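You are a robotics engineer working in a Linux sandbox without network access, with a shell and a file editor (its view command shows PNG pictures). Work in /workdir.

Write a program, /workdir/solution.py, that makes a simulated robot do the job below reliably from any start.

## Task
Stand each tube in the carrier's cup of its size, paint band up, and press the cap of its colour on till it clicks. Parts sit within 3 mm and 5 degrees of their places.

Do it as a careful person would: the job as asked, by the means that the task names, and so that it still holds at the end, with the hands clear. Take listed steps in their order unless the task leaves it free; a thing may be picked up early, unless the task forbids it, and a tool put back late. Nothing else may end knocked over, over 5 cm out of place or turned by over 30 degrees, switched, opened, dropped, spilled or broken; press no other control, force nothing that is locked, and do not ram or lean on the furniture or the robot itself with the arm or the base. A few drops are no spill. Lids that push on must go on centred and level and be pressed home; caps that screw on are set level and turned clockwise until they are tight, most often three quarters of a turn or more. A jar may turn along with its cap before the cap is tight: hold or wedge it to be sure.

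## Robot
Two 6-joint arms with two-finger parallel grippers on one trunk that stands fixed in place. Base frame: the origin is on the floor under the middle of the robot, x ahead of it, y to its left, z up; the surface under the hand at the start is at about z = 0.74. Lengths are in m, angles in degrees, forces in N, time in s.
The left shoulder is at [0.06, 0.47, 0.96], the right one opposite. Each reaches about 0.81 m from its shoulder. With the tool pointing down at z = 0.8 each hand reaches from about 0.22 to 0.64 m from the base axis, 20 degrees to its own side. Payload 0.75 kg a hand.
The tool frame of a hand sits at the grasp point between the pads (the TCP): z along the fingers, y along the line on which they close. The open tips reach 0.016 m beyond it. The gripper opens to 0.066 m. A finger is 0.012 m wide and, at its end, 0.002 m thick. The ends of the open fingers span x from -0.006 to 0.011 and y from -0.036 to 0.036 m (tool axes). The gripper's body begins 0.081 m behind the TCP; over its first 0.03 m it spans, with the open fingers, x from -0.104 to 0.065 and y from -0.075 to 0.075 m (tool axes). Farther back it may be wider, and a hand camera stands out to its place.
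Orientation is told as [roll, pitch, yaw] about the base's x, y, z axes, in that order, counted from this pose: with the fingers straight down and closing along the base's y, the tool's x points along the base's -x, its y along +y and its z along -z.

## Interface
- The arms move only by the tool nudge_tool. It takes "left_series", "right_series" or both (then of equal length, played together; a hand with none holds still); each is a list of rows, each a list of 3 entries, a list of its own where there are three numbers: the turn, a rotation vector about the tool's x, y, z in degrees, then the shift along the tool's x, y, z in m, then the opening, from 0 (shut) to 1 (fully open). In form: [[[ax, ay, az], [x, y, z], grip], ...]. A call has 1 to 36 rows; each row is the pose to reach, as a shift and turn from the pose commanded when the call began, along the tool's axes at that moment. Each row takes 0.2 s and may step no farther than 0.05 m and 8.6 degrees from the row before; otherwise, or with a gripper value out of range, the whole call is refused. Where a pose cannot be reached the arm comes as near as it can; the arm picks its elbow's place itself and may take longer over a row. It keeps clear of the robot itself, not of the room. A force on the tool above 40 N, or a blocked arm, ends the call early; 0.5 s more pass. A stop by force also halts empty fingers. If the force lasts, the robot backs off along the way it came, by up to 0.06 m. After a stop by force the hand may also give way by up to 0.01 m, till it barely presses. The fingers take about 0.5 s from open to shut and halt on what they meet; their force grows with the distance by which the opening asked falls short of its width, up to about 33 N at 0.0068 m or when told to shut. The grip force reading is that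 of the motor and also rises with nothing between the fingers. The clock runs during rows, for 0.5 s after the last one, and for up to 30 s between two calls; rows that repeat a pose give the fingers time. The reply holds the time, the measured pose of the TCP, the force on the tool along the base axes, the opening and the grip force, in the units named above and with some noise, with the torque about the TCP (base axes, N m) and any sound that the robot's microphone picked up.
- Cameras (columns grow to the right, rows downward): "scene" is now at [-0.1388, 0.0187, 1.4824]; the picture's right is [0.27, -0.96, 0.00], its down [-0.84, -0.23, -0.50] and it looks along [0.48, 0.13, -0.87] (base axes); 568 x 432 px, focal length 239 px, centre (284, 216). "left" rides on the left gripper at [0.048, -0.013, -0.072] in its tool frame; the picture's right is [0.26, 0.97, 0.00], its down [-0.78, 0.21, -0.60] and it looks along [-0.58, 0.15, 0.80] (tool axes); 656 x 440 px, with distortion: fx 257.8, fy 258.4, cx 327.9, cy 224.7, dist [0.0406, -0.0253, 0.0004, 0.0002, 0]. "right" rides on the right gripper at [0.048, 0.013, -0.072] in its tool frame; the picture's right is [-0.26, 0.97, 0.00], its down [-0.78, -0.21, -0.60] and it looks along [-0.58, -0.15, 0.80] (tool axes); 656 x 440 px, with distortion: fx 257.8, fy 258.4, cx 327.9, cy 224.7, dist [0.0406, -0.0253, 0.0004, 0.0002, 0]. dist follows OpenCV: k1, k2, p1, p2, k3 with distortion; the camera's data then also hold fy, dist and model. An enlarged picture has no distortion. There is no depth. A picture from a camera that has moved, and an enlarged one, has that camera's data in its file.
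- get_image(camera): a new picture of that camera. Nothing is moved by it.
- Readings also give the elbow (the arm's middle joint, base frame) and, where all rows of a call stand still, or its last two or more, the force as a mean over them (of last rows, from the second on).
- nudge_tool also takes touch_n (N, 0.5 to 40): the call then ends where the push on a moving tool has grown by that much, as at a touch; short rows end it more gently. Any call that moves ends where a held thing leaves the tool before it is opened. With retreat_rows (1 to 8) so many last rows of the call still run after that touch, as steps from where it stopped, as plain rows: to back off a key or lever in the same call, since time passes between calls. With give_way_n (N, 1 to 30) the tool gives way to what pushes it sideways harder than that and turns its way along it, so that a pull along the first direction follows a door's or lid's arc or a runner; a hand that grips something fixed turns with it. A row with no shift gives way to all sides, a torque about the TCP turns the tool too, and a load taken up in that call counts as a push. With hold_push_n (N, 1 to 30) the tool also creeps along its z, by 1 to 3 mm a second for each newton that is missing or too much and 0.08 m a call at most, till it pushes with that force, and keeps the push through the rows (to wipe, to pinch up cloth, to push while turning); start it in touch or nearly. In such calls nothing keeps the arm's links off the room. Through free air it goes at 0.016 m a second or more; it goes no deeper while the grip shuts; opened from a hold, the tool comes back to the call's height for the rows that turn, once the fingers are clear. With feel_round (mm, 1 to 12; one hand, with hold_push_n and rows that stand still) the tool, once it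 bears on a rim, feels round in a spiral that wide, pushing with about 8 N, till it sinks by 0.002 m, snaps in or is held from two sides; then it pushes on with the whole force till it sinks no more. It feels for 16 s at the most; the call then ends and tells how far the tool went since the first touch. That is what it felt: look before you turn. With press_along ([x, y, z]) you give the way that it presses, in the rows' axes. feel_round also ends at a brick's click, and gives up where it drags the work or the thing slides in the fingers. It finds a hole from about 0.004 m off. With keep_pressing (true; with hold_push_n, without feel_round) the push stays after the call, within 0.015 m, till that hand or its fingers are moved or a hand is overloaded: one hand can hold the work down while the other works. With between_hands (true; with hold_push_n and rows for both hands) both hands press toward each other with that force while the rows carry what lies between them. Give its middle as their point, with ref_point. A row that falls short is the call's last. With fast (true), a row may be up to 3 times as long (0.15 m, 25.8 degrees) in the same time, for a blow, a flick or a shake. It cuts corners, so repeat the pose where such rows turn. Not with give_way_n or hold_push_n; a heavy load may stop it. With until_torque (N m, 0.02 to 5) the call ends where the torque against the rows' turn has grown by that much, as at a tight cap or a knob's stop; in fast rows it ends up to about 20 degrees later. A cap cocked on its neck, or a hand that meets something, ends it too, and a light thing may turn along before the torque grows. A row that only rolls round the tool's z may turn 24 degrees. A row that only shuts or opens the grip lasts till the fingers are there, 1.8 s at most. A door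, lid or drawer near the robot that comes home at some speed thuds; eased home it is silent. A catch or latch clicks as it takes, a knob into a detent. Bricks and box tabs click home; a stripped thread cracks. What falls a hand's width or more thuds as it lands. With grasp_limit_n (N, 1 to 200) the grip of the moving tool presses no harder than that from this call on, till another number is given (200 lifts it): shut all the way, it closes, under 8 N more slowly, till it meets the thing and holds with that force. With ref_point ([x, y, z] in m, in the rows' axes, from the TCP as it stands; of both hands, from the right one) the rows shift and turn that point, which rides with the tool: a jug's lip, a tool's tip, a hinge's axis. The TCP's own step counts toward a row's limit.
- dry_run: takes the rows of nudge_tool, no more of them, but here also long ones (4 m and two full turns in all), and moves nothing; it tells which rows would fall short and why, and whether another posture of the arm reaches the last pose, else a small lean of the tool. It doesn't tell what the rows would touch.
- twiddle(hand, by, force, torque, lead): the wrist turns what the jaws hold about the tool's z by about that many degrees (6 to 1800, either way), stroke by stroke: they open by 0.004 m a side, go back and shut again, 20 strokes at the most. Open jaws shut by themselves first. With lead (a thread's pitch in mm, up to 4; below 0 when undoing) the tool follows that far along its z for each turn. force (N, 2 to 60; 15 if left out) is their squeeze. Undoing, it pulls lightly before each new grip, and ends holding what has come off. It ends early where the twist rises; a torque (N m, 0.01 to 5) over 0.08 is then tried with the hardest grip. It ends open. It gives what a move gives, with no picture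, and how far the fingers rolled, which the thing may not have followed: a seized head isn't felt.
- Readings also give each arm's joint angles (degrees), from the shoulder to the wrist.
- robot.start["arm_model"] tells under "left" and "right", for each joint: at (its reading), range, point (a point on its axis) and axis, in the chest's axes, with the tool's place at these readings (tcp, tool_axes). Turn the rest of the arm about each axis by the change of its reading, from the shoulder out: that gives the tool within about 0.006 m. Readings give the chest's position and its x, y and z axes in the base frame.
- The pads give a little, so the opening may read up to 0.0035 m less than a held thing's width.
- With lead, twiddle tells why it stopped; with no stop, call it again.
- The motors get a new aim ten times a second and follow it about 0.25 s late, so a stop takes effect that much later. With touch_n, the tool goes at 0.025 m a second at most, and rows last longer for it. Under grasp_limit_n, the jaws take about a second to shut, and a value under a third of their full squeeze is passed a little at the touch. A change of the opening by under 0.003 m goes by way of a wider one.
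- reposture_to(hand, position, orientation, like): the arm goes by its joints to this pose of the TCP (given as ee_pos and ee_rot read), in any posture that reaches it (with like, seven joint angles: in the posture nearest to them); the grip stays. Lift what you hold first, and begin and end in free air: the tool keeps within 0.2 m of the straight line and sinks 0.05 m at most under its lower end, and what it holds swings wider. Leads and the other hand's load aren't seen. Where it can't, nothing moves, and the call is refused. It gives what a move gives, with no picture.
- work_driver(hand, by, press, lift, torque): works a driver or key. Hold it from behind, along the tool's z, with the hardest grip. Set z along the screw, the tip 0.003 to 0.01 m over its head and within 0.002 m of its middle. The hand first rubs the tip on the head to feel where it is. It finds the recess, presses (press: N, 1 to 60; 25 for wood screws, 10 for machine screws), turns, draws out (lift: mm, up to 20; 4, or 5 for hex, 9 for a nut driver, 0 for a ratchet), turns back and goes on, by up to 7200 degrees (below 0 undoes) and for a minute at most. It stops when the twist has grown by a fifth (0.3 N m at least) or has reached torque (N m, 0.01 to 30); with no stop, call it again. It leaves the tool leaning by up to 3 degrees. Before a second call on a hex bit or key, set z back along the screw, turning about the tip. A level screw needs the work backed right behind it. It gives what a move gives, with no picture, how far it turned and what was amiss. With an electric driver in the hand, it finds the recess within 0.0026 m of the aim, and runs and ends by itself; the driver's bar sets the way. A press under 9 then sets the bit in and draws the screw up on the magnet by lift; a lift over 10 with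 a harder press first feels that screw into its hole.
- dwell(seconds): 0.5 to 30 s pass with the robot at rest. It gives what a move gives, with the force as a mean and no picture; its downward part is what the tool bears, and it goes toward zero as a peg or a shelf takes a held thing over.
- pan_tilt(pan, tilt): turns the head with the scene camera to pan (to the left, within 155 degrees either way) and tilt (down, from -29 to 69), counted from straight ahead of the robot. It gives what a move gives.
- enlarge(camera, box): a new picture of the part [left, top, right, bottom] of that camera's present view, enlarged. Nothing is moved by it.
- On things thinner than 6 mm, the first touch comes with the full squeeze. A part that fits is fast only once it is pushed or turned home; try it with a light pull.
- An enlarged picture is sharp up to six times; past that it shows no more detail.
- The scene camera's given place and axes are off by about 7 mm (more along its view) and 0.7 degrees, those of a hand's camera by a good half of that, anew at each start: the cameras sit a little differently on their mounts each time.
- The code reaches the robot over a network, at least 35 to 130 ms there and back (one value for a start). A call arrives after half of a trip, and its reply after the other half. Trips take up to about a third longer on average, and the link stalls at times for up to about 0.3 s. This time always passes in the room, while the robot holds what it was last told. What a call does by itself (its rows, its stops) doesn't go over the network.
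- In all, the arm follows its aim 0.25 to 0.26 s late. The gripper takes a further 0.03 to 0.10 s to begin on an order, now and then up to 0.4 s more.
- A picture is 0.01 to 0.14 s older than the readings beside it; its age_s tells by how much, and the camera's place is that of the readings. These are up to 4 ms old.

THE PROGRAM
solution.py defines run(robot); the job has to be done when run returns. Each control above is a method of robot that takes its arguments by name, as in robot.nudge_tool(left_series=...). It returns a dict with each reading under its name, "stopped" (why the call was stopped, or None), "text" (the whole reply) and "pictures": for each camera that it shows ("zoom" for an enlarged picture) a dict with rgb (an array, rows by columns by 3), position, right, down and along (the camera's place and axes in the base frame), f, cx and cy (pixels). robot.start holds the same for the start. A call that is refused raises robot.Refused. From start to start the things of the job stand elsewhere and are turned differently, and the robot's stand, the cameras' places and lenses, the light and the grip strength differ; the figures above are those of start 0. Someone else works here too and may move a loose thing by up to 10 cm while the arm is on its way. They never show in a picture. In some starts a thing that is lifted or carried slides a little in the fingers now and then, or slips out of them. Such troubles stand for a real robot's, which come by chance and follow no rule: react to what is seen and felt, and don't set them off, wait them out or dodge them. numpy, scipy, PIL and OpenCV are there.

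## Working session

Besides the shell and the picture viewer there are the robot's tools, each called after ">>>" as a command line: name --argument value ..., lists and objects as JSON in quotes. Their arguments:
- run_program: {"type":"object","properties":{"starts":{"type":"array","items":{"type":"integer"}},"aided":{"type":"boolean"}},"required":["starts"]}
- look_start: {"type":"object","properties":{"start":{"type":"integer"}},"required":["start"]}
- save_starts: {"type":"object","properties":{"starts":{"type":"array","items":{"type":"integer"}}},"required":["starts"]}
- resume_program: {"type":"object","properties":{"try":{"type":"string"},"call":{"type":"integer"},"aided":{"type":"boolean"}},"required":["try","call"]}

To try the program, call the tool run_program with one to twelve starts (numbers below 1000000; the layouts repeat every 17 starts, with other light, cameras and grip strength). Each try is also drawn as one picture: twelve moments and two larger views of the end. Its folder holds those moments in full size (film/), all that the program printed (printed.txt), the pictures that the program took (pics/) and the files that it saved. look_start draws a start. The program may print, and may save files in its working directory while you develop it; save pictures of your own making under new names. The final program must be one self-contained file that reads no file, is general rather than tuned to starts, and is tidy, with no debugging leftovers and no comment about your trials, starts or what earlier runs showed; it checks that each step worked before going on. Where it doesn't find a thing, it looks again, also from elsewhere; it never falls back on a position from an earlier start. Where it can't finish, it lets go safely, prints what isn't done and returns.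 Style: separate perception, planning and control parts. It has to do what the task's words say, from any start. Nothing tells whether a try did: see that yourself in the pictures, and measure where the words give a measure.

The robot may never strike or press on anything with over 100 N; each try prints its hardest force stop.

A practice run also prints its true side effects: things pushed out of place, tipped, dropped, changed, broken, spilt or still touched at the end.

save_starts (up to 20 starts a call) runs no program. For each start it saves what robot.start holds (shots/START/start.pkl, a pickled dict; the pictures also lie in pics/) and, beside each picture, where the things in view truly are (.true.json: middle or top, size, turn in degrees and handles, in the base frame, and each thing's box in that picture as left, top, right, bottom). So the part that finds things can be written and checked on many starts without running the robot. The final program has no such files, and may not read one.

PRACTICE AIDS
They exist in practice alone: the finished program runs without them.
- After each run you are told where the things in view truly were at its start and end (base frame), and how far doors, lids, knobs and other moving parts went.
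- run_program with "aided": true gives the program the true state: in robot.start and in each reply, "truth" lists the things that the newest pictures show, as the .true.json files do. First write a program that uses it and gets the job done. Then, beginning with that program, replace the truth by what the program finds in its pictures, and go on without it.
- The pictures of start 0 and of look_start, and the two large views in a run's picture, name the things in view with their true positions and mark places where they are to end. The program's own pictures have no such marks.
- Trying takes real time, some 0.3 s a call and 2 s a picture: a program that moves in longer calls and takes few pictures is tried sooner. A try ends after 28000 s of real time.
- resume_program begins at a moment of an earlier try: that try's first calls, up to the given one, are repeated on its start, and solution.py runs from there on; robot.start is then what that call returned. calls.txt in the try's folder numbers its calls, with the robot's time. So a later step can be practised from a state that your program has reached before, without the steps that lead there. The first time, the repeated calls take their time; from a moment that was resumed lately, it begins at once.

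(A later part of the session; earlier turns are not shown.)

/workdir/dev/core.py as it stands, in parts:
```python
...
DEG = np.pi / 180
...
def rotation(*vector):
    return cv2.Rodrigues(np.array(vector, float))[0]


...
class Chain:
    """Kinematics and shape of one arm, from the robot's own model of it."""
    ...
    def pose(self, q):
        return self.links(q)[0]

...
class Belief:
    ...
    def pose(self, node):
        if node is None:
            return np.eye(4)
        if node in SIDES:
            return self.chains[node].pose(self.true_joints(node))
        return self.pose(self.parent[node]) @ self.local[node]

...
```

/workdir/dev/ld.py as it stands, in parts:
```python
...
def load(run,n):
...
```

```bash
cd /workdir/dev; cat > an_x1.py <<'E'
import pickle,sys,glob
from core import *
np.set_printoptions(precision=2, suppress=True, linewidth=220, sign=' ', floatmode='fixed')
run=sorted(glob.glob('/workdir/runs/*'))[-1]
rec=pickle.load(open(run+'/rec.pkl','rb')); st=pickle.load(open('/workdir/shots/10/start.pkl','rb')); ch=Chain('left',st)
import itertools
for key,g in itertools.groupby(rec,key=lambda r:(tuple(r[0]),r[1])):
    g=list(g); print(np.array(key[0])/DEG,key[1]); Rz=rotation(0,0,key[0][0])
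    for j in (0,1,2,3):
        h=[r for r in g if r[2]==min(j,2)]; i=5 if j==3 else 4
        d=np.array([(r[i]-r[3])/DEG for r in h]); t=np.array([Rz@(ch.pose(r[i])[:3,3]-ch.pose(r[3])[:3,3])*1000 for r in h])
        print('  ',j,'mean',d.mean(0),'sd',d.std(0),'tip',t.mean(0),'sd',t.std(0))
E
python3 an_x1.py
```

```text
[27.00 50.00 40.00 -3.00 60.00  5.00] rep
   0 mean [-0.20  0.68 -0.04 -0.21  0.52 -0.34] sd [ 0.03  0.13  0.24  0.12  0.17  0.13] tip [-1.68  3.00 -8.47] sd [ 0.24  0.32  0.42]
   1 mean [-0.30  0.63  0.34 -0.19  0.24 -0.31] sd [ 0.04  0.20  0.19  0.13  0.25  0.11] tip [ -2.05   4.11 -10.08] sd [ 0.46  0.29  1.98]
   2 mean [-0.27  0.64  0.35 -0.18  0.23 -0.22] sd [ 0.05  0.14  0.22  0.12  0.29  0.14] tip [ -2.16   3.68 -10.32] sd [ 0.59  0.32  1.47]
   3 mean [-0.25  0.70  0.40 -0.10  0.19 -0.21] sd [ 0.04  0.16  0.25  0.13  0.29  0.11] tip [ -2.18   3.24 -11.19] sd [ 0.48  0.55  1.42]
[27.00 50.00 40.00 -3.00 60.00  5.00] nudge
   0 mean [-0.26  0.76  0.31 -0.11  0.26 -0.39] sd [ 0.08  0.44  0.88  0.10  0.61  0.18] tip [ -2.05   3.37 -11.45] sd [ 0.99  0.73  1.74]
   1 mean [-0.28  0.68  0.50 -0.21  0.11 -0.17] sd [ 0.06  0.33  0.56  0.14  0.39  0.09] tip [ -2.21   3.86 -11.59] sd [ 0.82  0.45  1.94]
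   2 mean [-0.31  0.69  0.54 -0.10  0.24 -0.20] sd [ 0.06  0.24  0.31  0.15  0.30  0.09] tip [ -2.82   3.97 -12.14] sd [ 0.66  0.49  1.90]
   3 mean [-0.30  0.71  0.55 -0.09  0.21 -0.18] sd [ 0.06  0.24  0.32  0.15  0.32  0.09] tip [ -2.77   3.77 -12.40] sd [ 0.64  0.45  1.67]
[ 35.00  25.00  85.00  30.00  45.00 -20.00] rep
   0 mean [-0.28  0.47 -0.03 -0.43  0.46 -0.20] sd [ 0.09  0.08  0.15  0.24  0.15  0.23] tip [-1.18  3.12 -5.36] sd [ 0.33  0.45  0.33]
   1 mean [-0.32  0.47  0.16 -0.29  0.22 -0.35] sd [ 0.07  0.08  0.15  0.20  0.18  0.19] tip [-1.28  3.48 -6.17] sd [ 0.33  0.40  0.35]
   2 mean [-0.30  0.45  0.13 -0.41  0.23 -0.20] sd [ 0.04  0.10  0.20  0.17  0.23  0.22] tip [-1.29  3.52 -6.01] sd [ 0.32  0.27  0.45]
   3 mean [-0.28  0.47  0.20 -0.40  0.18 -0.16] sd [ 0.04  0.09  0.15  0.17  0.14  0.21] tip [-1.45  3.34 -6.53] sd [ 0.41  0.21  0.56]
[ 35.00  25.00  85.00  30.00  45.00 -20.00] nudge
   0 mean [-0.31  0.43  0.26 -0.32  0.19 -0.32] sd [ 0.09  0.13  0.22  0.17  0.17  0.20] tip [-1.61  3.40 -6.49] sd [ 0.90  0.70  1.04]
   1 mean [-0.28  0.52  0.21 -0.35  0.28 -0.24] sd [ 0.03  0.10  0.12  0.16  0.15  0.09] tip [-1.72  3.08 -7.18] sd [ 0.74  0.46  1.31]
   2 mean [-0.32  0.56  0.13 -0.27  0.29 -0.30] sd [ 0.06  0.09  0.14  0.13  0.15  0.17] tip [-1.38  3.30 -6.91] sd [ 0.43  0.31  1.08]
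   3 mean [-0.31  0.57  0.16 -0.27  0.28 -0.29] sd [ 0.06  0.09  0.15  0.13  0.17  0.17] tip [-1.51  3.18 -7.22] sd [ 0.41  0.29  1.02]
```

```bash
cd /workdir/dev; wc -l src/*.py *.py; cat src/a_base.py src/b_belief.py
```

```text
   446 src/a_base.py
   172 src/b_belief.py
   174 src/c_vision.py
   274 src/d_eyes.py
   382 src/e_plan.py
   146 src/f_control.py
   267 src/g_skills.py
   189 src/h_job.py
    19 an7.py
    16 an_steps.py
    18 an_tau.py
    12 an_x1.py
     9 build.py
  2050 core.py
  1868 core_old.py
   145 dbg.py
     0 dbg2.py
    26 e2.py
    19 e3.py
    42 e4.py
    48 e5.py
    31 e6.py
    17 e7.py
    33 e8.py
    31 e9.py
    11 ed.py
    67 exp_common.py
    85 exp_fine.py
    55 fit0.py
    77 kin.py
    15 ld.py
    28 off.py
    31 replay.py
     9 stop_survey.py
    30 t1.py
    48 t10.py
    13 t11.py
    16 t12.py
    13 t13.py
    32 t14.py
    40 t2.py
    12 t3.py
    22 t4.py
    18 t5.py
    25 t6.py
    30 t7.py
     9 t8.py
    17 t9.py
    44 vis0.py
    26 x1.py
  7207 total
"""Stand four banded tubes in the carrier's cups and press their caps on.

Perception keeps one estimate of the parts, the cameras and the arms' own
errors, and corrects it by fitting the parts' outlines to the pictures.
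Planning picks hands, grips, postures and paths on that estimate.  Control
moves the soft arms in small, corrected steps.  The job ties them together,
checks every step and starts afresh from a new look when one fails.

Lengths are in metres and angles in radians; poses are 4 x 4 matrices.
"""
import functools
import itertools
from collections import Counter, namedtuple

import cv2
import numpy as np
from scipy.spatial.transform import Rotation

SIDES = ("left", "right")
OTHER = {"left": "right", "right": "left"}
TABLE = 0.74
FULL_OPENING = 0.066
DEG = np.pi / 180
UP = np.array([0.0, 0.0, 1.0])
FINGERS_DOWN = np.diag([-1.0, 1.0, -1.0])


class Setback(Exception):
    """A step did not work out; the job looks again and plans anew."""


# --------------------------------------------------------------------------
# Geometry
# --------------------------------------------------------------------------

def length(vectors):
    return np.sqrt(np.sum(np.square(vectors), axis=-1))


def unit(vectors):
    return vectors / np.maximum(length(vectors), 1e-12)[..., None]


def rotation(*vector):
    return cv2.Rodrigues(np.array(vector, float))[0]


def pose_of(position=(0, 0, 0), axes=None):
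    pose = np.eye(4)
    pose[:3, 3] = position
    if axes is not None:
        pose[:3, :3] = axes
    return pose


def inverse(pose):
    return pose_of(-pose[:3, 3] @ pose[:3, :3], pose[:3, :3].T)


def carry(pose, points):
    return np.asarray(points) @ pose[:3, :3].T + pose[:3, 3]


def shifted(pose, shift):
    return pose_of(pose[:3, 3] + shift, pose[:3, :3])


def spun(pose, angle):
    """The pose turned about its own z."""
    return pose @ pose_of(axes=rotation(0, 0, angle))


def from_twist(twist):
    return pose_of(twist[:3], rotation(*twist[3:]))


def to_twist(pose):
    turn = Rotation.from_matrix(pose[:3, :3]).as_rotvec()
    return np.r_[pose[:3, 3], turn]


def adjoint(pose):
    """Takes a twist from the pose's frame to its parent's."""
    matrix = np.zeros((6, 6))
    matrix[:3, :3] = matrix[3:, 3:] = pose[:3, :3]
    matrix[:3, 3:] = np.cross(pose[:3, 3], pose[:3, :3].T).T
    return matrix


def righted(pose, axis=UP):
    """The pose turned the shortest way until its z lies along the axis."""
    normal = np.cross(pose[:3, 2], axis)
    angle = np.arctan2(length(normal), pose[:3, 2] @ axis)
    about = unit(normal) if length(normal) > 1e-9 else pose[:3, 0]
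    return pose_of(pose[:3, 3], rotation(*about * angle) @ pose[:3, :3])


def turned_like(pose, like):
    """The pose turned about its z to match another as nearly as it can."""
    return righted(pose_of(pose[:3, 3], like[:3, :3]), pose[:3, 2])


def lean_of(pose):
    return np.arccos(np.clip(pose[2, 2], -1, 1))


def overturned(pose):
    return pose @ np.diag([-1.0, 1.0, -1.0, 1.0])


def lying(position, heading):
    """A pose whose z lies level along the heading and whose x points down."""
    return pose_of(position, rotation(0, 0, heading) @ rotation(0, np.pi / 2, 0))


def tool_axes(heading, lean):
    """The fingers lean from straight down toward the heading."""
    return rotation(0, 0, heading) @ rotation(0, -lean, 0) @ FINGERS_DOWN


def rod(start, end, start_radius, end_radius):
    """A chain of balls, as rows of x, y, z and radius."""
    start, end = np.r_[start, start_radius], np.r_[end, end_radius]
    count = length((end - start)[:3]) / ((start_radius + end_radius) / 2)
    return np.linspace(start, end, int(count) + 2)


def carry_balls(pose, balls):
    return np.c_[carry(pose, balls[:, :3]), balls[:, 3]]


def ball_gap(balls, others):
    apart = length(balls[:, None, :3] - others[None, :, :3])
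    return np.min(apart - balls[:, 3:] - others[:, 3])


def balls_hide(balls, eye, points, beyond=False):
    """Which sight lines run into a ball (also behind the point, if asked)."""
    centres = balls[:, :3] - eye
    outside = length(centres) > balls[:, 3] + 0.01
    centres, radii = centres[outside], balls[outside, 3]
    along = unit(points - eye) @ centres.T
    limit = np.inf if beyond else length(points - eye)[:, None]
    miss = np.sum(centres ** 2, axis=1) - along ** 2
    return np.any((miss < radii ** 2) & (along > 0) & (along < limit), axis=1)


class Cylinders:
    """Solid cylinders, given as rows of centre, axis, half length, radius."""

    def __init__(self, rows):
        rows = np.reshape(rows, (-1, 8))
        self.centres, self.axes = rows[:, :3], rows[:, 3:6]
        self.halves, self.radii = rows[:, 6], rows[:, 7]

    def gap(self, balls):
        offsets = balls[:, None, :3] - self.centres
        along = np.sum(offsets * self.axes, axis=-1)
        across = np.sqrt(np.abs(np.sum(offsets ** 2, axis=-1) - along ** 2))
        outside = np.hypot(np.maximum(np.abs(along) - self.halves, 0),
                           np.maximum(across - self.radii, 0))
        return np.min(outside - balls[:, 3:], initial=1.0)

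    def hide(self, eye, points, grow, beyond=False):
        """Which sight lines run into a cylinder grown by so much."""
        rays, start = points - eye, eye - self.centres
        ray_z = rays @ self.axes.T + 1e-12
        start_z = np.sum(start * self.axes, axis=1)
        a = np.sum(rays ** 2, axis=1)[:, None] - ray_z ** 2 + 1e-12
        b = rays @ start.T - ray_z * start_z
        c = np.sum(start ** 2, axis=1) - start_z ** 2 - (self.radii + grow) ** 2
        root = np.sqrt(np.maximum(b * b - a * c, 0))
        ends = [(sign * (self.halves + grow) - start_z) / ray_z for sign in (1, -1)]
        enter = np.maximum(np.maximum((-b - root) / a, np.minimum(*ends)), 0)
        leave = np.minimum((-b + root) / a, np.maximum(*ends))
        return np.any(enter < (leave if beyond else np.minimum(leave, 1)), axis=1)


# --------------------------------------------------------------------------
# Models of the parts and of the arms
# --------------------------------------------------------------------------

# How the logarithm of red, green and blue rises on entering a surface.  Bare
# steel mirrors its surroundings, so that any change counts as its edge.
TINTS = {
    "yellow": (0.5, 0.5, -1.0),
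    "red": (1.0, -0.75, -0.25),
    "blue": (-0.75, -0.25, 1.0),
    "green": (-1.0, 1.0, 0.0),
    "black": (-0.33, -0.33, -0.33),
    "grey": (-1.0, 0.0, 1.0),
    "steel": (0.0, 0.0, 0.0),
}
TUBE_RADII = {"yellow": 0.010, "red": 0.0125, "blue": 0.015, "green": 0.0175}
EDGE_STEP = 0.002


def edge_rows(points, tangents, outwards, tint):
    """An outline is rows of a point, its tangent, the way out and the tint."""
    return np.hstack(np.broadcast_arrays(points, tangents, outwards, TINTS[tint]))


def straight_edge(start, end, outward, tint, step=EDGE_STEP):
    start, end = np.array(start), np.array(end)
    count = max(int(length(end - start) / step), 1)
    points = start + np.outer((np.arange(count) + 0.5) / count, end - start)
    return edge_rows(points, unit(end - start), outward, tint)


def round_edge(height, radius, middle, half_angle, tint, outward=None):
    count = max(int(2 * half_angle * radius / EDGE_STEP), 3)
    angles = middle + np.linspace(-half_angle, half_angle, count + 2)[1:-1]
    radial = np.c_[np.cos(angles), np.sin(angles), np.zeros(count)]
    return edge_rows(radius * radial + height * UP, np.cross(UP, radial),
                     radial if outward is None else outward, tint)


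def facing(eye, radius):
    """Middle and half angle of the side of a cylinder that the eye sees."""
    ratio = min(radius / max(length(eye[:2]), 1e-9), 0.99)
    return np.arctan2(eye[1], eye[0]), np.arccos(ratio)


def flanks(eye, radius, low, high, tint):
    middle, half_angle = facing(eye, radius)
    edges = []
    for angle in (middle - half_angle, middle + half_angle):
        radial = np.array([np.cos(angle), np.sin(angle), 0])
        edges.append(straight_edge(radius * radial + low * UP,
                                   radius * radial + high * UP, radial, tint))
    return edges


def end_edge(eye, radius, height, way, tint):
    """The outline at the end of a cylinder that faces up (way 1) or down."""
    middle, half_angle = facing(eye, radius)
    if (eye[2] - height) * way > 0:
        return round_edge(height, radius, middle + np.pi, np.pi - half_angle, tint)
    return round_edge(height, radius, middle, half_angle, tint, way * UP)


def silhouette(eye, radius, low, high, tint):
    return flanks(eye, radius, low, high, tint) + [
        end_edge(eye, radius, low, -1, tint), end_edge(eye, radius, high, 1, tint)]


class RoundPart:
    """A tube or a cap; its frame is at its middle, with z toward its top.

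    It belongs on its mate, at the pose of its seat there, and goes into or
    over the mate's mouth by its depth.
    """

    def home(self, layout):
        return layout[self.mate] @ self.seat

    def cylinders(self, pose):
        return [np.r_[pose[:3, 3], pose[:3, 2], self.half, self.radius]]

    def balls(self):
        end = max(self.half - self.radius / 2, 0) * UP
        return rod(-end, end, 1.1 * self.radius, 1.1 * self.radius)


class Tube(RoundPart):
    half = 0.065
    band = (0.0195, 0.037)
    depth = 0.037
    wall = 0.0021

    def __init__(self, colour, carrier):
        self.name, self.colour, self.mate = colour + " tube", colour, carrier
        self.radius = TUBE_RADII[colour]
        self.mass = 12 * self.radius
        self.seat = pose_of((carrier.cups[colour], 0, carrier.floor + self.half))
        self.height_in_rack = 0.012 + np.sqrt(2) * self.radius

    def outline(self, eye):
        low, high = self.band
        middle, half_angle = facing(eye, self.radius)
        edges = flanks(eye, self.radius, -self.half, low, "steel")
        edges += flanks(eye, self.radius, low, high, self.colour)
        edges += flanks(eye, self.radius, high, self.half, "steel")
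        for way, height in ((-1, low), (1, high)):
            edges.append(round_edge(height, self.radius, middle, half_angle,
                                    self.colour, way * UP))
            edges.append(end_edge(eye, self.radius, way * self.half, way, "steel"))
            if way * eye[2] - self.half > 0.3 * length(eye[:2]):
                edges.append(round_edge(way * self.half, self.radius - self.wall, 0, np.pi, "black"))
        return np.vstack(edges)


class Cap(RoundPart):
    half = 0.0103
    depth = 0.0175
    bevel = 0.0005
    mass = 0.01

    def __init__(self, tube):
        self.name, self.colour, self.mate = tube.colour + " cap", tube.colour, tube
        self.radius = tube.radius + 0.003
        self.seat = pose_of((tube.half - self.depth + self.half) * UP)

    def outline(self, eye):
        end = self.half - self.bevel
        return np.vstack(silhouette(eye, self.radius, -end, end, self.colour))


class Carrier:
    """Its frame lies on the table under the row of cups, x along the row."""

    name = "carrier"
    cups = {"yellow": -0.1055, "red": -0.040, "blue": 0.0303, "green": 0.1057}
    wall, floor, rim = 0.0063, 0.008, 0.045
    corners = np.array([[-0.1445, -0.0468, 0.0075], [0.1445, -0.0468, 0.0075],
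                        [0.1445, 0.0351, 0.0075], [-0.1445, 0.0351, 0.0075]])

    def cylinders(self, pose):
        half = (self.rim - self.floor) / 2
        return [np.r_[carry(pose, (x, 0, self.floor + half)), pose[:3, 2], half,
                      TUBE_RADII[colour] + self.wall] for colour, x in self.cups.items()]

    def outline(self, eye):
        edges = []
        for colour, x in self.cups.items():
            cup = np.vstack(silhouette(eye - (x, 0, 0), TUBE_RADII[colour] + self.wall,
                                       self.floor, self.rim, "black"))
            cup[:, 0] += x
            edges.append(cup)
        for start, end in zip(self.corners, np.roll(self.corners, -1, axis=0)):
            outward = np.cross(unit(end - start), UP)
            drop = start[2] * UP * (outward @ (eye - start) > 0)
            edges.append(straight_edge(start - drop, end - drop, outward, "grey", 0.006))
        return np.vstack(edges)


PAD_X = 0.0025
FINGER = np.vstack(
    [rod((PAD_X + spread * 0.002, 0.002, 0.013), (0.005 + spread * 0.019, 0.012, -0.05),
         0.003, 0.011) for spread in (-1, 0, 1)]
    + [rod((x, 0.012, -0.06), (x, 0.012, -0.07), 0.013, 0.013) for x in (-0.008, 0.014)])
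PALM = np.vstack([
    rod((0, -0.062, -0.093), (0, 0.062, -0.093), 0.022, 0.022),
    rod((0, 0, -0.115), (0, 0, -0.2), 0.03, 0.036),
    rod((-0.03, 0, -0.116), (-0.06, 0, -0.116), 0.018, 0.018),
    rod((-0.07, 0, -0.113), (-0.088, 0, -0.106), 0.026, 0.026)])


class Chain:
    """Kinematics and shape of one arm, from the robot's own model of it."""

    def __init__(self, side, start):
        model = start["arm_model"][side]
        points = np.array(model["point"])
        self.sign = 1 if side == "left" else -1
        self.shoulder = points[1] + start["chest position"]
        upper = points[3] - points[1]
        self.upper, self.fore = length(upper), length(points[5] - points[3])
        self.hand = length(model["tcp"] - points[5])
        self.crank = np.arccos(upper[2] / self.upper) - model["at"][1] * DEG
        self.low, self.high = np.delete(model["range"], 2, axis=0).T * DEG
        tool = read_pose(start, side)
        self.camera = inverse(tool) @ picture_pose(start["pictures"][side])
        housing = self.camera[:3, 3] - 0.013 * self.camera[:3, 2]
        stalk = rod(housing, housing * (0.5, 1, 1), 0.013, 0.008)
        self.body = np.vstack([PALM, stalk])

    def links(self, q):
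        """The tool's pose, and each joint's axis and a point on it."""
        base = rotation(0, 0, -self.sign * q[0])
        rise = q[1] + self.crank
        elbow = self.shoulder + self.upper * base @ (np.sin(rise), 0, np.cos(rise))
        fore = base @ rotation(0, q[1] + q[2], 0)
        wrist = elbow + self.fore * fore[:, 2]
        hand = fore @ rotation(0, 0, -self.sign * q[3]) @ rotation(0, q[4], 0)
        tool = pose_of(wrist + self.hand * hand[:, 2],
                       hand @ rotation(0, 0, -self.sign * q[5]))
        axes = np.array([-self.sign * UP, base[:, 1], base[:, 1], -self.sign * fore[:, 2],
                         hand[:, 1], -self.sign * hand[:, 2]])
        return tool, axes, np.array([self.shoulder] * 2 + [elbow] + [wrist] * 3)

    def pose(self, q):
        return self.links(q)[0]

    def jacobian(self, q):
        """Twists about the base's origin, one column for each joint."""
        _, axes, points = self.links(q)
        return np.hstack([np.cross(points, axes), axes]).T

    def torques(self, q, load):
        """The pull of gravity on each joint, in N m."""
        tool, axes, points = self.links(q)
        shoulder, elbow, wrist, tip = points[1], points[2], points[3], tool[:3, 3]
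        weights = ((2, 0.8, (shoulder + 2 * elbow) / 3), (3, 0.75, (elbow + wrist) / 2),
                   (6, 0.75, (wrist + tip) / 2), (6, load, tip))
        torques = np.zeros(6)
        for joints, mass, centre in weights:
            levers = np.sum(np.cross(UP, centre - points) * axes, axis=1)
            torques[:joints] += 9.81 * mass * levers[:joints]
        return torques

    def postures(self, pose):
        """The joint angles that give the pose, whatever the joints' ranges."""
        wrist = pose[:3, 3] - self.hand * pose[:3, 2] - self.shoulder
        reach = length(wrist)
        if not 0.1 < reach < self.upper + self.fore:
            return []
        upper, fore = self.upper, self.fore
        swing = np.arctan2(wrist[1], wrist[0])
        lift = (np.arccos(wrist[2] / reach) - self.crank
                - np.arccos((upper ** 2 + reach ** 2 - fore ** 2) / (2 * upper * reach)))
        bend = self.crank + np.arccos((reach ** 2 - upper ** 2 - fore ** 2) / (2 * upper * fore))
        rest = (rotation(0, 0, swing) @ rotation(0, lift + bend, 0)).T @ pose[:3, :3]
        return [np.array([-self.sign * swing, lift, bend,
                          -self.sign * np.arctan2(way * rest[1, 2], way * rest[0, 2]),
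                          way * np.arccos(np.clip(rest[2, 2], -1, 1)),
                          -self.sign * np.arctan2(way * rest[2, 1], -way * rest[2, 0])])
                for way in (1, -1)]

    def margin(self, q):
        return min(np.min(q - self.low), np.min(self.high - q))

    def balls(self, q, opening):
        """The fingers, and the rest of the hand and the arm, as balls."""
        tool, _, points = self.links(q)
        shoulder, elbow, wrist = points[1:4]
        finger = FINGER + (0, opening / 2, 0, 0)
        fingers = carry_balls(tool, np.vstack([finger, finger * (1, -1, 1, 1)]))
        forearm = unit(elbow - wrist)
        return fingers, np.vstack([
            carry_balls(tool, self.body),
            rod(wrist + 0.03 * forearm, wrist + 0.09 * forearm, 0.042, 0.05),
            rod(wrist + 0.13 * forearm, elbow, 0.033, 0.04),
            rod(elbow, shoulder, 0.05, 0.06)])


def read_pose(reply, side):
    turn = Rotation.from_euler("xyz", reply[side + "_ee_rot"], degrees=True)
    return pose_of(reply[side + "_ee_pos"], turn.as_matrix() @ FINGERS_DOWN)


def picture_pose(picture):
    axes = np.array([picture["right"], picture["down"], picture["along"]]).T
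    return pose_of(picture["position"], Rotation.from_matrix(axes).as_matrix())


# --------------------------------------------------------------------------
# Perception: the estimate
# --------------------------------------------------------------------------

def spreads(x, y, z, about_x, about_y, about_z):
    """A covariance of a pose from its spreads in millimetres and degrees."""
    return np.diag(np.r_[np.array([x, y, z]) / 1000,
                         np.array([about_x, about_y, about_z]) * DEG] ** 2)


def in_frame(covariance, axes):
    """A covariance along the parent's axes, told along a child's axes."""
    change = adjoint(pose_of(axes=axes.T))
    return change @ covariance @ change.T


Sighting = namedtuple("Sighting", "pose weights residual seen share surprise")


class Belief:
    """A Kalman filter over the parts, the cameras' mounts and the arms.

    Parts and cameras hang in a tree, on the table (None), on a hand or on
    another part.  A joint differs from its reading by a fixed offset, by a
    flex under gravity and by a slack that changes as the arm moves.
    """

    OFFSET = np.array([0.7, 0.8, 0.8, 1.5, 1.5, 2.5]) * DEG
    FLEX = np.array([0.0, 0.1, 0.15, 0.5, 0.5, 0.0]) * DEG
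    SLACK = np.array([0.06, 0.08, 0.08, 0.2, 0.2, 0.2]) * DEG
    SLACK_TRAVEL = 40 * DEG
    FIT_ERROR = spreads(0.1, 0.1, 0.1, 0.1, 0.1, 0.1)
    SCALE_ERROR = 0.004

    def __init__(self, chains, parts):
        self.chains = chains
        self.joints = {side: np.zeros(6) for side in SIDES}
        self.openings = {side: FULL_OPENING for side in SIDES}
        self.errors = {side: np.zeros((3, 6)) for side in SIDES}
        self.parent, self.local, self.block, self.mounts = {}, {}, {}, {}
        self.parts, self.fixtures = parts, []
        cameras = [("camera", name) for name in SIDES + ("scene",)]
        size = 0
        for node in list(SIDES) + cameras + parts:
            self.block[node] = slice(size, size + (18 if node in SIDES else 6))
            size = self.block[node].stop
        self.covariance = np.zeros((size, size))
        for side in SIDES:
            self.restart(side, np.diag(np.r_[self.OFFSET, self.FLEX, self.SLACK] ** 2))
            self.put(("camera", side), side, np.eye(4), spreads(4, 4, 4, 0.4, 0.4, 0.4))
        self.put(("camera", "scene"), None, np.eye(4), spreads(5, 5, 9, 0.6, 0.6, 0.6))

    def restart(self, node, covariance):
        block = self.block[node]
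        self.covariance[block, :] = self.covariance[:, block] = 0
        self.covariance[block, block] = covariance

    def put(self, node, parent, local, covariance):
        self.parent[node], self.local[node] = parent, local
        self.restart(node, covariance)

    def hang(self, part, parent, pose, covariance):
        """Hang a part on a parent; the covariance is along the parent's axes."""
        local = inverse(self.pose(parent)) @ pose
        self.put(part, parent, local, in_frame(covariance, local[:3, :3]))

    def doubt(self, part, covariance):
        """Widen a part's covariance, along its parent's axes."""
        block = self.block[part]
        self.covariance[block, block] += in_frame(covariance, self.local[part][:3, :3])

    def forget(self, part):
        self.parent.pop(part, None)

    def knows(self, part):
        return part in self.parent and (
            self.parent[part] not in self.parts or self.knows(self.parent[part]))

    def held_by(self, side):
        return next((part for part in self.parts if self.parent.get(part) == side), None)

    def take_reading(self, side, q, opening):
        keep = np.exp(-length(q - self.joints[side]) / self.SLACK_TRAVEL)
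        slack = slice(self.block[side].stop - 6, self.block[side].stop)
        self.errors[side][2] *= keep
        self.covariance[slack, :] *= keep
        self.covariance[:, slack] *= keep
        self.covariance[slack, slack] += np.diag((1 - keep ** 2) * self.SLACK ** 2)
        self.joints[side], self.openings[side] = q, opening

    def take_mount(self, camera, told):
        """Follow the place that a camera's latest picture tells for it."""
        node = ("camera", camera)
        if camera in SIDES:
            told = inverse(self.chains[camera].pose(self.joints[camera])) @ told
        before = self.mounts.get(camera, np.eye(4))
        self.local[node] = told @ inverse(before) @ self.local[node]
        self.mounts[camera] = told

    def torques(self, side, q):
        held = self.held_by(side)
        return self.chains[side].torques(q, held.mass if held else 0)

    def joint_error(self, side, q):
        offset, flex, slack = self.errors[side]
        return offset + flex * self.torques(side, q) + slack

    def true_joints(self, side):
        return self.joints[side] + self.joint_error(side, self.joints[side])

    def pose(self, node):
        if node is None:
            return np.eye(4)
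        if node in SIDES:
            return self.chains[node].pose(self.true_joints(node))
        return self.pose(self.parent[node]) @ self.local[node]

    def jacobian(self, node):
        """How the state moves a node, as a twist about the base's origin."""
        if node is None or node in SIDES:
            jacobian = np.zeros((6, len(self.covariance)))
            if node:
                joints = self.chains[node].jacobian(self.true_joints(node))
                flex = joints * self.torques(node, self.joints[node])
                jacobian[:, self.block[node]] = np.hstack([joints, flex, joints])
            return jacobian
        jacobian = self.jacobian(self.parent[node])
        jacobian[:, self.block[node]] = adjoint(self.pose(node))
        return jacobian

    def relative(self, part, viewer):
        """A part's pose in a viewer's frame, and its Jacobian in its own."""
        pose = self.pose(part)
        jacobian = adjoint(inverse(pose)) @ (self.jacobian(part) - self.jacobian(viewer))
        return inverse(self.pose(viewer)) @ pose, jacobian

    def expect(self, part, viewer):
        pose, jacobian = self.relative(part, viewer)
        return pose, jacobian @ self.covariance @ jacobian.T

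    def fuse(self, part, viewer, sighting):
        weights, total = sighting.weights, np.zeros(len(self.covariance))
        depth = weights[:, :3] @ inverse(sighting.pose)[:3, 3] * self.SCALE_ERROR
        noise = np.eye(6) + weights @ self.FIT_ERROR @ weights.T + np.outer(depth, depth)
        for _ in range(3):
            pose, jacobian = self.relative(part, viewer)
            rows = weights @ jacobian
            miss = sighting.residual - weights @ to_twist(inverse(sighting.pose) @ pose)
            spread = rows @ self.covariance
            gain = np.linalg.solve(spread @ rows.T + noise, spread).T
            step = gain @ (miss + rows @ total) - total
            total += step
            for side in SIDES:
                self.errors[side] += step[self.block[side]].reshape(3, 6)
            for node in self.parent:
                self.local[node] = self.local[node] @ from_twist(step[self.block[node]])
        covariance = self.covariance - gain @ spread
        self.covariance = (covariance + covariance.T) / 2

    def layout(self):
        """The pose of every part whose place is known."""
        return {part: self.pose(part) for part in self.parts if self.knows(part)}

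    def arm_balls(self, side):
        return np.vstack(self.chains[side].balls(self.true_joints(side), self.openings[side]))


def solids(layout, extra=()):
    rows = [row for part, pose in layout.items() for row in part.cylinders(pose)]
    return Cylinders(rows + list(extra))
```

```bash
cd /workdir/dev; cat src/f_control.py
```

```text
# --------------------------------------------------------------------------
# Control
# --------------------------------------------------------------------------

class Rig:
    """The link to the robot; it passes readings on to the arms and counts clicks."""

    def __init__(self, robot, belief):
        self.robot, self.at_rest, self.clicks = robot, True, 0
        self.arms = {side: Arm(self, belief, side) for side in SIDES}
        self.read(robot.start)

    def read(self, reply):
        for arm in self.arms.values():
            arm.read(reply)

    def call(self, name, **arguments):
        try:
            reply = getattr(self.robot, name)(**arguments)
        except self.robot.Refused as refusal:
            raise Setback("%s was refused: %s" % (name, refusal)) from refusal
        self.clicks += any(word in str(reply.get("heard")) for word in ("snap", "click"))
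        return reply

    def move(self, name, **arguments):
        reply = self.call(name, **arguments)
        self.at_rest = False
        self.read(reply)
        return reply

    def come_to_rest(self):
        if not self.at_rest:
            self.move("dwell", seconds=0.8)
            self.at_rest = True

    def picture(self, camera, box=None):
        if box is None:
            return self.call("get_image", camera=camera)["pictures"][camera]
        return self.call("enlarge", camera=camera, box=box)["pictures"]["zoom"]


class Arm:
    """Drives one arm.  A joint sags under gravity and sticks within a band
    of its aim, so the aim is set that far ahead; what is left over is learnt
    from step to step, for each way that the joint turns.
    """

    SAG = np.array([0, 0.166, 0.16, 0.48, 0.48, 0]) * DEG
    STICK = np.array([0.28, 0.10, 0.22, 0.12, 0.12, 0.2]) * DEG
    STICK_PER_TORQUE = np.array([0, 0.083, 0.035, 0, 0, 0]) * DEG
    NEGLIGIBLE = np.array([0.03, 0.04, 0.05, 0.15, 0.1, 0.3]) * DEG
    LONGEST_STRIDE = 24 * DEG

    def __init__(self, rig, belief, side):
        self.rig, self.belief, self.side = rig, belief, side
        self.chain = belief.chains[side]
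        self.q, self.aim, self.width = None, None, FULL_OPENING
        self.trims, self.opening, self.stopped = np.zeros((2, 6)), 1.0, False

    def read(self, reply):
        """The joint angles, refined by the finer reading of the tool's pose."""
        q = np.delete(reply[self.side + "_joint angles"], 2) * DEG
        tool = self.chain.pose(q)
        weights = np.array([10, 10, 10, 1, 1, 1.0])
        rows = weights[:, None] * (adjoint(inverse(tool)) @ self.chain.jacobian(q))
        miss = weights * to_twist(inverse(tool) @ read_pose(reply, self.side))
        self.q = q + np.linalg.solve(rows.T @ rows + np.eye(6), rows.T @ miss)
        self.width = reply[self.side + "_gripper_width"]
        self.belief.take_reading(self.side, self.q, self.width)

    def send(self, aim):
        """Aim the joints; close to the other hand, only the tool can be aimed."""
        aim = np.clip(aim, self.chain.low + 0.2 * DEG, self.chain.high - 0.2 * DEG)
        tool = self.chain.pose(aim)
        angles = Rotation.from_matrix(tool[:3, :3] @ FINGERS_DOWN).as_euler("xyz", degrees=True)
        try:
            reply = self.rig.move("reposture_to", hand=self.side, position=tool[:3, 3].tolist(),
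                                  orientation=angles.tolist(),
                                  like=np.insert(aim / DEG, 2, 0.0).tolist())
        except Setback:
            start = self.resting_aim() if self.aim is None else self.aim
            count = min(int(np.max(np.abs(aim - start)) / (1.5 * DEG)) + 2, 36)
            back = inverse(self.chain.pose(start))
            reply = self.nudge([to_twist(back @ self.chain.pose(q))
                                for q in np.linspace(start, aim, count + 1)[1:]])
        self.aim = aim
        self.check(reply)

    def nudge(self, twists, **options):
        series = [[(twist[3:] / DEG).tolist(), twist[:3].tolist(), self.opening] for twist in twists]
        return self.rig.move("nudge_tool", **{self.side + "_series": series}, **options)

    def check(self, reply):
        self.stopped = bool(reply["stopped"])
        if self.stopped:
            self.aim = None
            raise Setback("the %s arm was stopped: %s" % (self.side, reply["stopped"]))

    def play(self, q):
        """The middle and the half width of the band in which the joints stick."""
        torques = self.belief.torques(self.side, q)
        return -self.SAG * torques, self.STICK + self.STICK_PER_TORQUE * np.abs(torques)

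    def step(self, posture, learn=True):
        """One move toward a true posture."""
        goal = posture - self.belief.joint_error(self.side, posture)
        change = goal - self.q
        way = (change > 0).astype(int), np.arange(6)
        far = length(change) > 12 * DEG
        if far:
            self.trims *= 0.5
        sag, band = self.play(goal)
        aim = goal + sag + band * np.sign(change) + self.trims[way]
        moving = np.abs(change) > self.NEGLIGIBLE
        if self.aim is not None and not far:
            aim = np.where(moving, aim, self.aim)
        self.send(aim)
        if learn and not far:
            self.trims[way] += 0.6 * moving * (goal - self.q)
            self.trims = np.clip(self.trims, -0.6 * DEG, 0.6 * DEG)

    def travel(self, path):
        start = self.belief.true_joints(self.side)
        for goal in path:
            count = int(np.max(np.abs(goal - start)) / self.LONGEST_STRIDE) + 1
            for posture in np.linspace(start, goal, count + 1)[1:]:
                self.step(posture, learn=False)
            start = goal

    def resting_aim(self):
        return self.q + self.play(self.q)[0]

    def relax(self):
        """Stop pushing: aim at where the arm is."""
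        self.send(self.resting_aim())

    def set_fingers(self, width):
        self.opening = float(np.clip(width / FULL_OPENING, 0, 1))
        self.check(self.nudge(np.zeros((3, 6))))

    def press_down(self, force):
        down = -UP @ self.belief.pose(self.side)[:3, :3]
        self.nudge(np.zeros((8, 6)), hold_push_n=force, press_along=down.tolist())
        self.aim = None
```

```bash
cd /workdir/dev; cat src/g_skills.py
```

```text
# --------------------------------------------------------------------------
# Control: moves guided by sight
# --------------------------------------------------------------------------

class Skills:
    """Picking a part, passing it on, fitting it and letting it go."""

    SLIDE = spreads(0.5, 0.05, 0.5, 0.1, 0.8, 0.1)
    GRASP = spreads(1.5, 0.3, 1.5, 0.6, 2, 0.6)
    PLAY = spreads(0.5, 0.5, 0.3, 0.7, 0.7, 0)
    SNUG = spreads(0.2, 0.2, 0.7, 0.5, 0.5, 0)
    HOVER_GAPS = (0.022, 0.014, 0.009, 0.006, 0.0045, 0.0035, 0.0025)
    ALIGNED = {Tube: 0.0009, Cap: 0.0007}
    TRIES = 5

    def __init__(self, rig, eyes, planner):
        self.rig, self.eyes, self.planner = rig, eyes, planner
        self.arms, self.belief, self.clicked = rig.arms, eyes.belief, set()

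    # Moving

    def travel(self, side, posture):
        self.arms[side].travel(self.planner.route(side, posture))
        self.allow_slide(side, 4)

    def park(self, side):
        posture = self.planner.parked(side)
        if np.max(np.abs(posture - self.belief.true_joints(side))) > 6 * DEG:
            self.travel(side, posture)

    def posture_for(self, side, tool, near):
        posture = self.planner.follow(side, near, tool)
        if posture is None or np.max(np.abs(posture - near)) > 50 * DEG:
            raise Setback("the %s arm can't reach there" % side)
        return posture

    def bring(self, side, tool):
        self.arms[side].step(self.posture_for(side, tool, self.belief.true_joints(side)))

    def shift(self, side, way):
        start, count = self.belief.pose(side), int(length(way) / 0.031) + 1
        for share in np.arange(1, count + 1) / count:
            self.bring(side, shifted(start, share * way))

    def steer(self, side, part, goal):
        """One step that takes the held part toward a pose."""
        goal = turned_like(goal, self.belief.pose(part))
        self.bring(side, goal @ inverse(self.belief.local[part]))

    def allow_slide(self, side, scale=1):
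        held = self.belief.held_by(side)
        if held:
            self.belief.doubt(held, scale ** 2 * self.SLIDE)

    def overlook(self, side, target):
        """Take a hand to where it looks down on the target; false if it can't."""
        self.park(OTHER[side])
        posture = self.planner.overlooking(side, target)
        if posture is not None:
            self.travel(side, posture)
        return posture is not None

    def inspect(self, part):
        """Look at a part from close by, with the nearer hand."""
        place = self.belief.pose(part)[:3, 3]
        side = "left" if place[1] > 0 else "right"
        if self.overlook(side, place):
            self.eyes.look(side, self.belief.parts)

    # Gripping

    def holds(self, side, part):
        return -0.005 < self.arms[side].width - 2 * part.radius < 0.002

    def check_hold(self, side, part):
        if not self.holds(side, part):
            raise Setback("the %s hand doesn't hold the %s" % (side, part.name))

    def approach(self, part, stance, way_out):
        """Come into a stance against the way out, looking as the hand nears."""
        side, hand = stance.side, self.belief.chains[stance.side].pose(stance.q)

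        def tool(distance):
            pose = turned_like(self.belief.pose(part), hand @ stance.grip)
            return shifted(pose @ inverse(stance.grip), distance * way_out)

        self.travel(side, self.posture_for(side, tool(Planner.LIFT), stance.q))
        for distance in (0.038, 0.014, 0):
            self.eyes.observe(side, [part])
            self.bring(side, tool(distance))

    def grasp(self, part, stance, way_out):
        """Shut the fingers on a part, which then rides centred between them."""
        side = stance.side
        self.arms[side].set_fingers(opening_for(part))
        self.approach(part, stance, way_out)
        self.arms[side].set_fingers(0)
        self.check_hold(side, part)
        hand = self.belief.pose(side)
        local = inverse(hand) @ self.belief.pose(part)
        local = righted(local, unit(local[:3, 2] * (1, 0, 1)))
        local[1, 3] = 0
        self.belief.hang(part, side, hand @ local, self.GRASP)

    def look_at_load(self, side, part):
        self.check_hold(side, part)
        self.allow_slide(side, 2)
        self.eyes.observe(side, [part])

    def pick(self, part, stance):
        self.park(OTHER[stance.side])
        self.grasp(part, stance, UP)
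        self.shift(stance.side, Planner.LIFT * UP)
        self.look_at_load(stance.side, part)

    def hand_over(self, giver, tube, grip):
        taker = OTHER[giver]
        giving, taking = self.planner.meeting(tube, giver, grip)
        self.park(taker)
        self.travel(giver, giving.q)
        self.look_at_load(giver, tube)
        self.grasp(tube, taking, -self.belief.chains[taker].pose(taking.q)[:3, 2])
        self.arms[giver].set_fingers(opening_for(tube))
        self.shift(giver, -Planner.LIFT * self.belief.pose(giver)[:3, 2])
        self.look_at_load(taker, tube)

    def set_down(self, part, stance):
        side = stance.side
        tool = self.belief.chains[side].pose(stance.q)
        rest = tool @ stance.grip
        self.park(OTHER[side])
        self.travel(side, self.posture_for(side, shifted(tool, Planner.LIFT * UP), stance.q))
        for height in (0.03, 0.008, 0.001):
            self.look_at_load(side, part)
            self.steer(side, part, shifted(rest, height * UP))
        self.let_go(side, part, None, rest, spreads(3, 3, 2, 0.5, 0.5, 2))

    def let_go(self, side, part, parent, pose, covariance):
        """Open, draw back and see that the part has stayed."""
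        self.arms[side].set_fingers(opening_for(part))
        self.belief.hang(part, parent, pose, covariance)
        self.shift(side, Planner.LIFT * UP)
        self.eyes.observe(side, [part], ["scene"], box_around(pose[:3, 3], 0.07))

    def back_off(self, side):
        """After a setback: stop pushing, see what the hand holds and draw it clear."""
        arm, held = self.arms[side], self.belief.held_by(side)
        if arm.stopped:
            arm.relax()
        if held and not self.holds(side, held):
            self.belief.forget(held)
        if not self.belief.held_by(side) and arm.opening == 0:
            arm.set_fingers(min(arm.width + 0.02, FULL_OPENING))
        if self.planner.travel_gap(side)(self.belief.true_joints(side)) < 0.015:
            hand = self.belief.pose(side)
            self.shift(side, Planner.LIFT * (-hand[:3, 2] if hand[2, 3] > TABLE + 0.22 else UP))

    # Fitting a tube into its cup or a cap onto its tube

    def over_mouth(self, part, gap):
        """The part's pose with its lower end so far above its mate's mouth."""
        return part.home(self.belief.layout()) @ pose_of((part.depth + gap) * UP)

    def offset(self, part):
        """How far the part's lower end is beside the mouth, and above it."""
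        end = carry(inverse(self.over_mouth(part, 0)) @ self.belief.pose(part), -part.half * UP)
        return length(end[:2]), end[2] + part.half

    def mouth(self, part):
        return carry(self.over_mouth(part, 0), -part.half * UP)

    def take_places(self, part, stance):
        """Carry the part high over its home and call the other hand to watch.

        Returns a function that looks at the part and its mate from all sides.
        """
        side, other = stance.side, OTHER[stance.side]
        self.park(other)
        self.travel(side, self.planner.waiting(part, stance))
        around = np.array([part.radius + 0.005, part.radius + 0.005, 0.02])
        post = self.planner.watching(other, box_around(self.mouth(part), around), stance.q)
        if post is not None:
            self.travel(other, post)
        helpers = ["scene"] if post is None else [other, "scene"]

        def watch(slide=1):
            self.check_hold(side, part)
            self.allow_slide(side, slide)
            focus = box_around(self.mouth(part), np.array([0.04, 0.04, 0.085]))
            self.eyes.observe(side, [part.mate, part], helpers, focus)

        return watch

    def hover(self, side, part, watch):
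        """Come down in steps until the part hangs just over the mouth."""
        def aligned(scale):
            beside, above = self.offset(part)
            return beside < scale * self.ALIGNED[type(part)] and above < 0.007

        for gap in np.arange(self.offset(part)[1] - 0.025, self.HOVER_GAPS[0] + 0.005, -0.025):
            self.steer(side, part, self.over_mouth(part, gap))
        for gap in self.HOVER_GAPS:
            self.steer(side, part, self.over_mouth(part, gap))
            if gap in (self.HOVER_GAPS[1], self.HOVER_GAPS[-1]) or aligned(1):
                watch()
                if aligned(1.2):
                    return True
        return aligned(1.6)

    def enter(self, side, part, watch):
        """Lower the part into or over its mate; false if it doesn't follow."""
        for gap in (-0.002, -0.006):
            self.steer(side, part, self.over_mouth(part, gap))
        watch(slide=3)
        beside, above = self.offset(part)
        if beside > 0.0022 or above > -0.003:
            return False
        count = int(part.depth / 0.008) + 1
        for gap in np.linspace(-0.006, 0.002 - part.depth, count + 1)[1:]:
            self.steer(side, part, self.over_mouth(part, gap))
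        watch(slide=3)
        return self.offset(part)[1] < 0.007 - part.depth

    def mate(self, part, stance):
        side, watch = stance.side, self.take_places(part, stance)
        watch()
        for _ in range(self.TRIES):
            if self.hover(side, part, watch) and self.enter(side, part, watch):
                return
            self.shift(side, (0.028 - self.offset(part)[1]) * UP)
            watch(slide=3)
        raise Setback("the %s won't go home" % part.name)

    def stand(self, tube, stance):
        self.mate(tube, stance)
        self.let_go(stance.side, tube, tube.mate, tube.home(self.belief.layout()), self.PLAY)

    def press(self, side, cap, forces, clicks):
        """Press ever harder until a click has been heard since the count given."""
        for force in forces:
            if self.rig.clicks == clicks:
                self.arms[side].press_down(force)
        if self.rig.clicks > clicks:
            self.clicked.add(cap)
        self.arms[side].relax()
        self.belief.doubt(cap.mate, self.PLAY)

    def press_on(self, cap, stance):
        clicks = self.rig.clicks
        self.clicked.discard(cap)
        self.mate(cap, stance)
        self.press(stance.side, cap, (12, 16, 20), clicks)
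        self.let_go(stance.side, cap, cap.mate, cap.home(self.belief.layout()), self.SNUG)

    def push_home(self, cap, stance):
        """Press with the shut fingertips on a cap that sits on its tube."""
        side = stance.side
        self.park(OTHER[side])
        self.arms[side].set_fingers(0)
        self.approach(cap, stance, UP)
        self.press(side, cap, (10, 18, 26, 30), self.rig.clicks)
        self.belief.hang(cap, cap.mate, cap.home(self.belief.layout()), self.SNUG)
        self.shift(side, Planner.LIFT * UP)
        if cap not in self.clicked:
            raise Setback("the %s didn't click" % cap.name)
```

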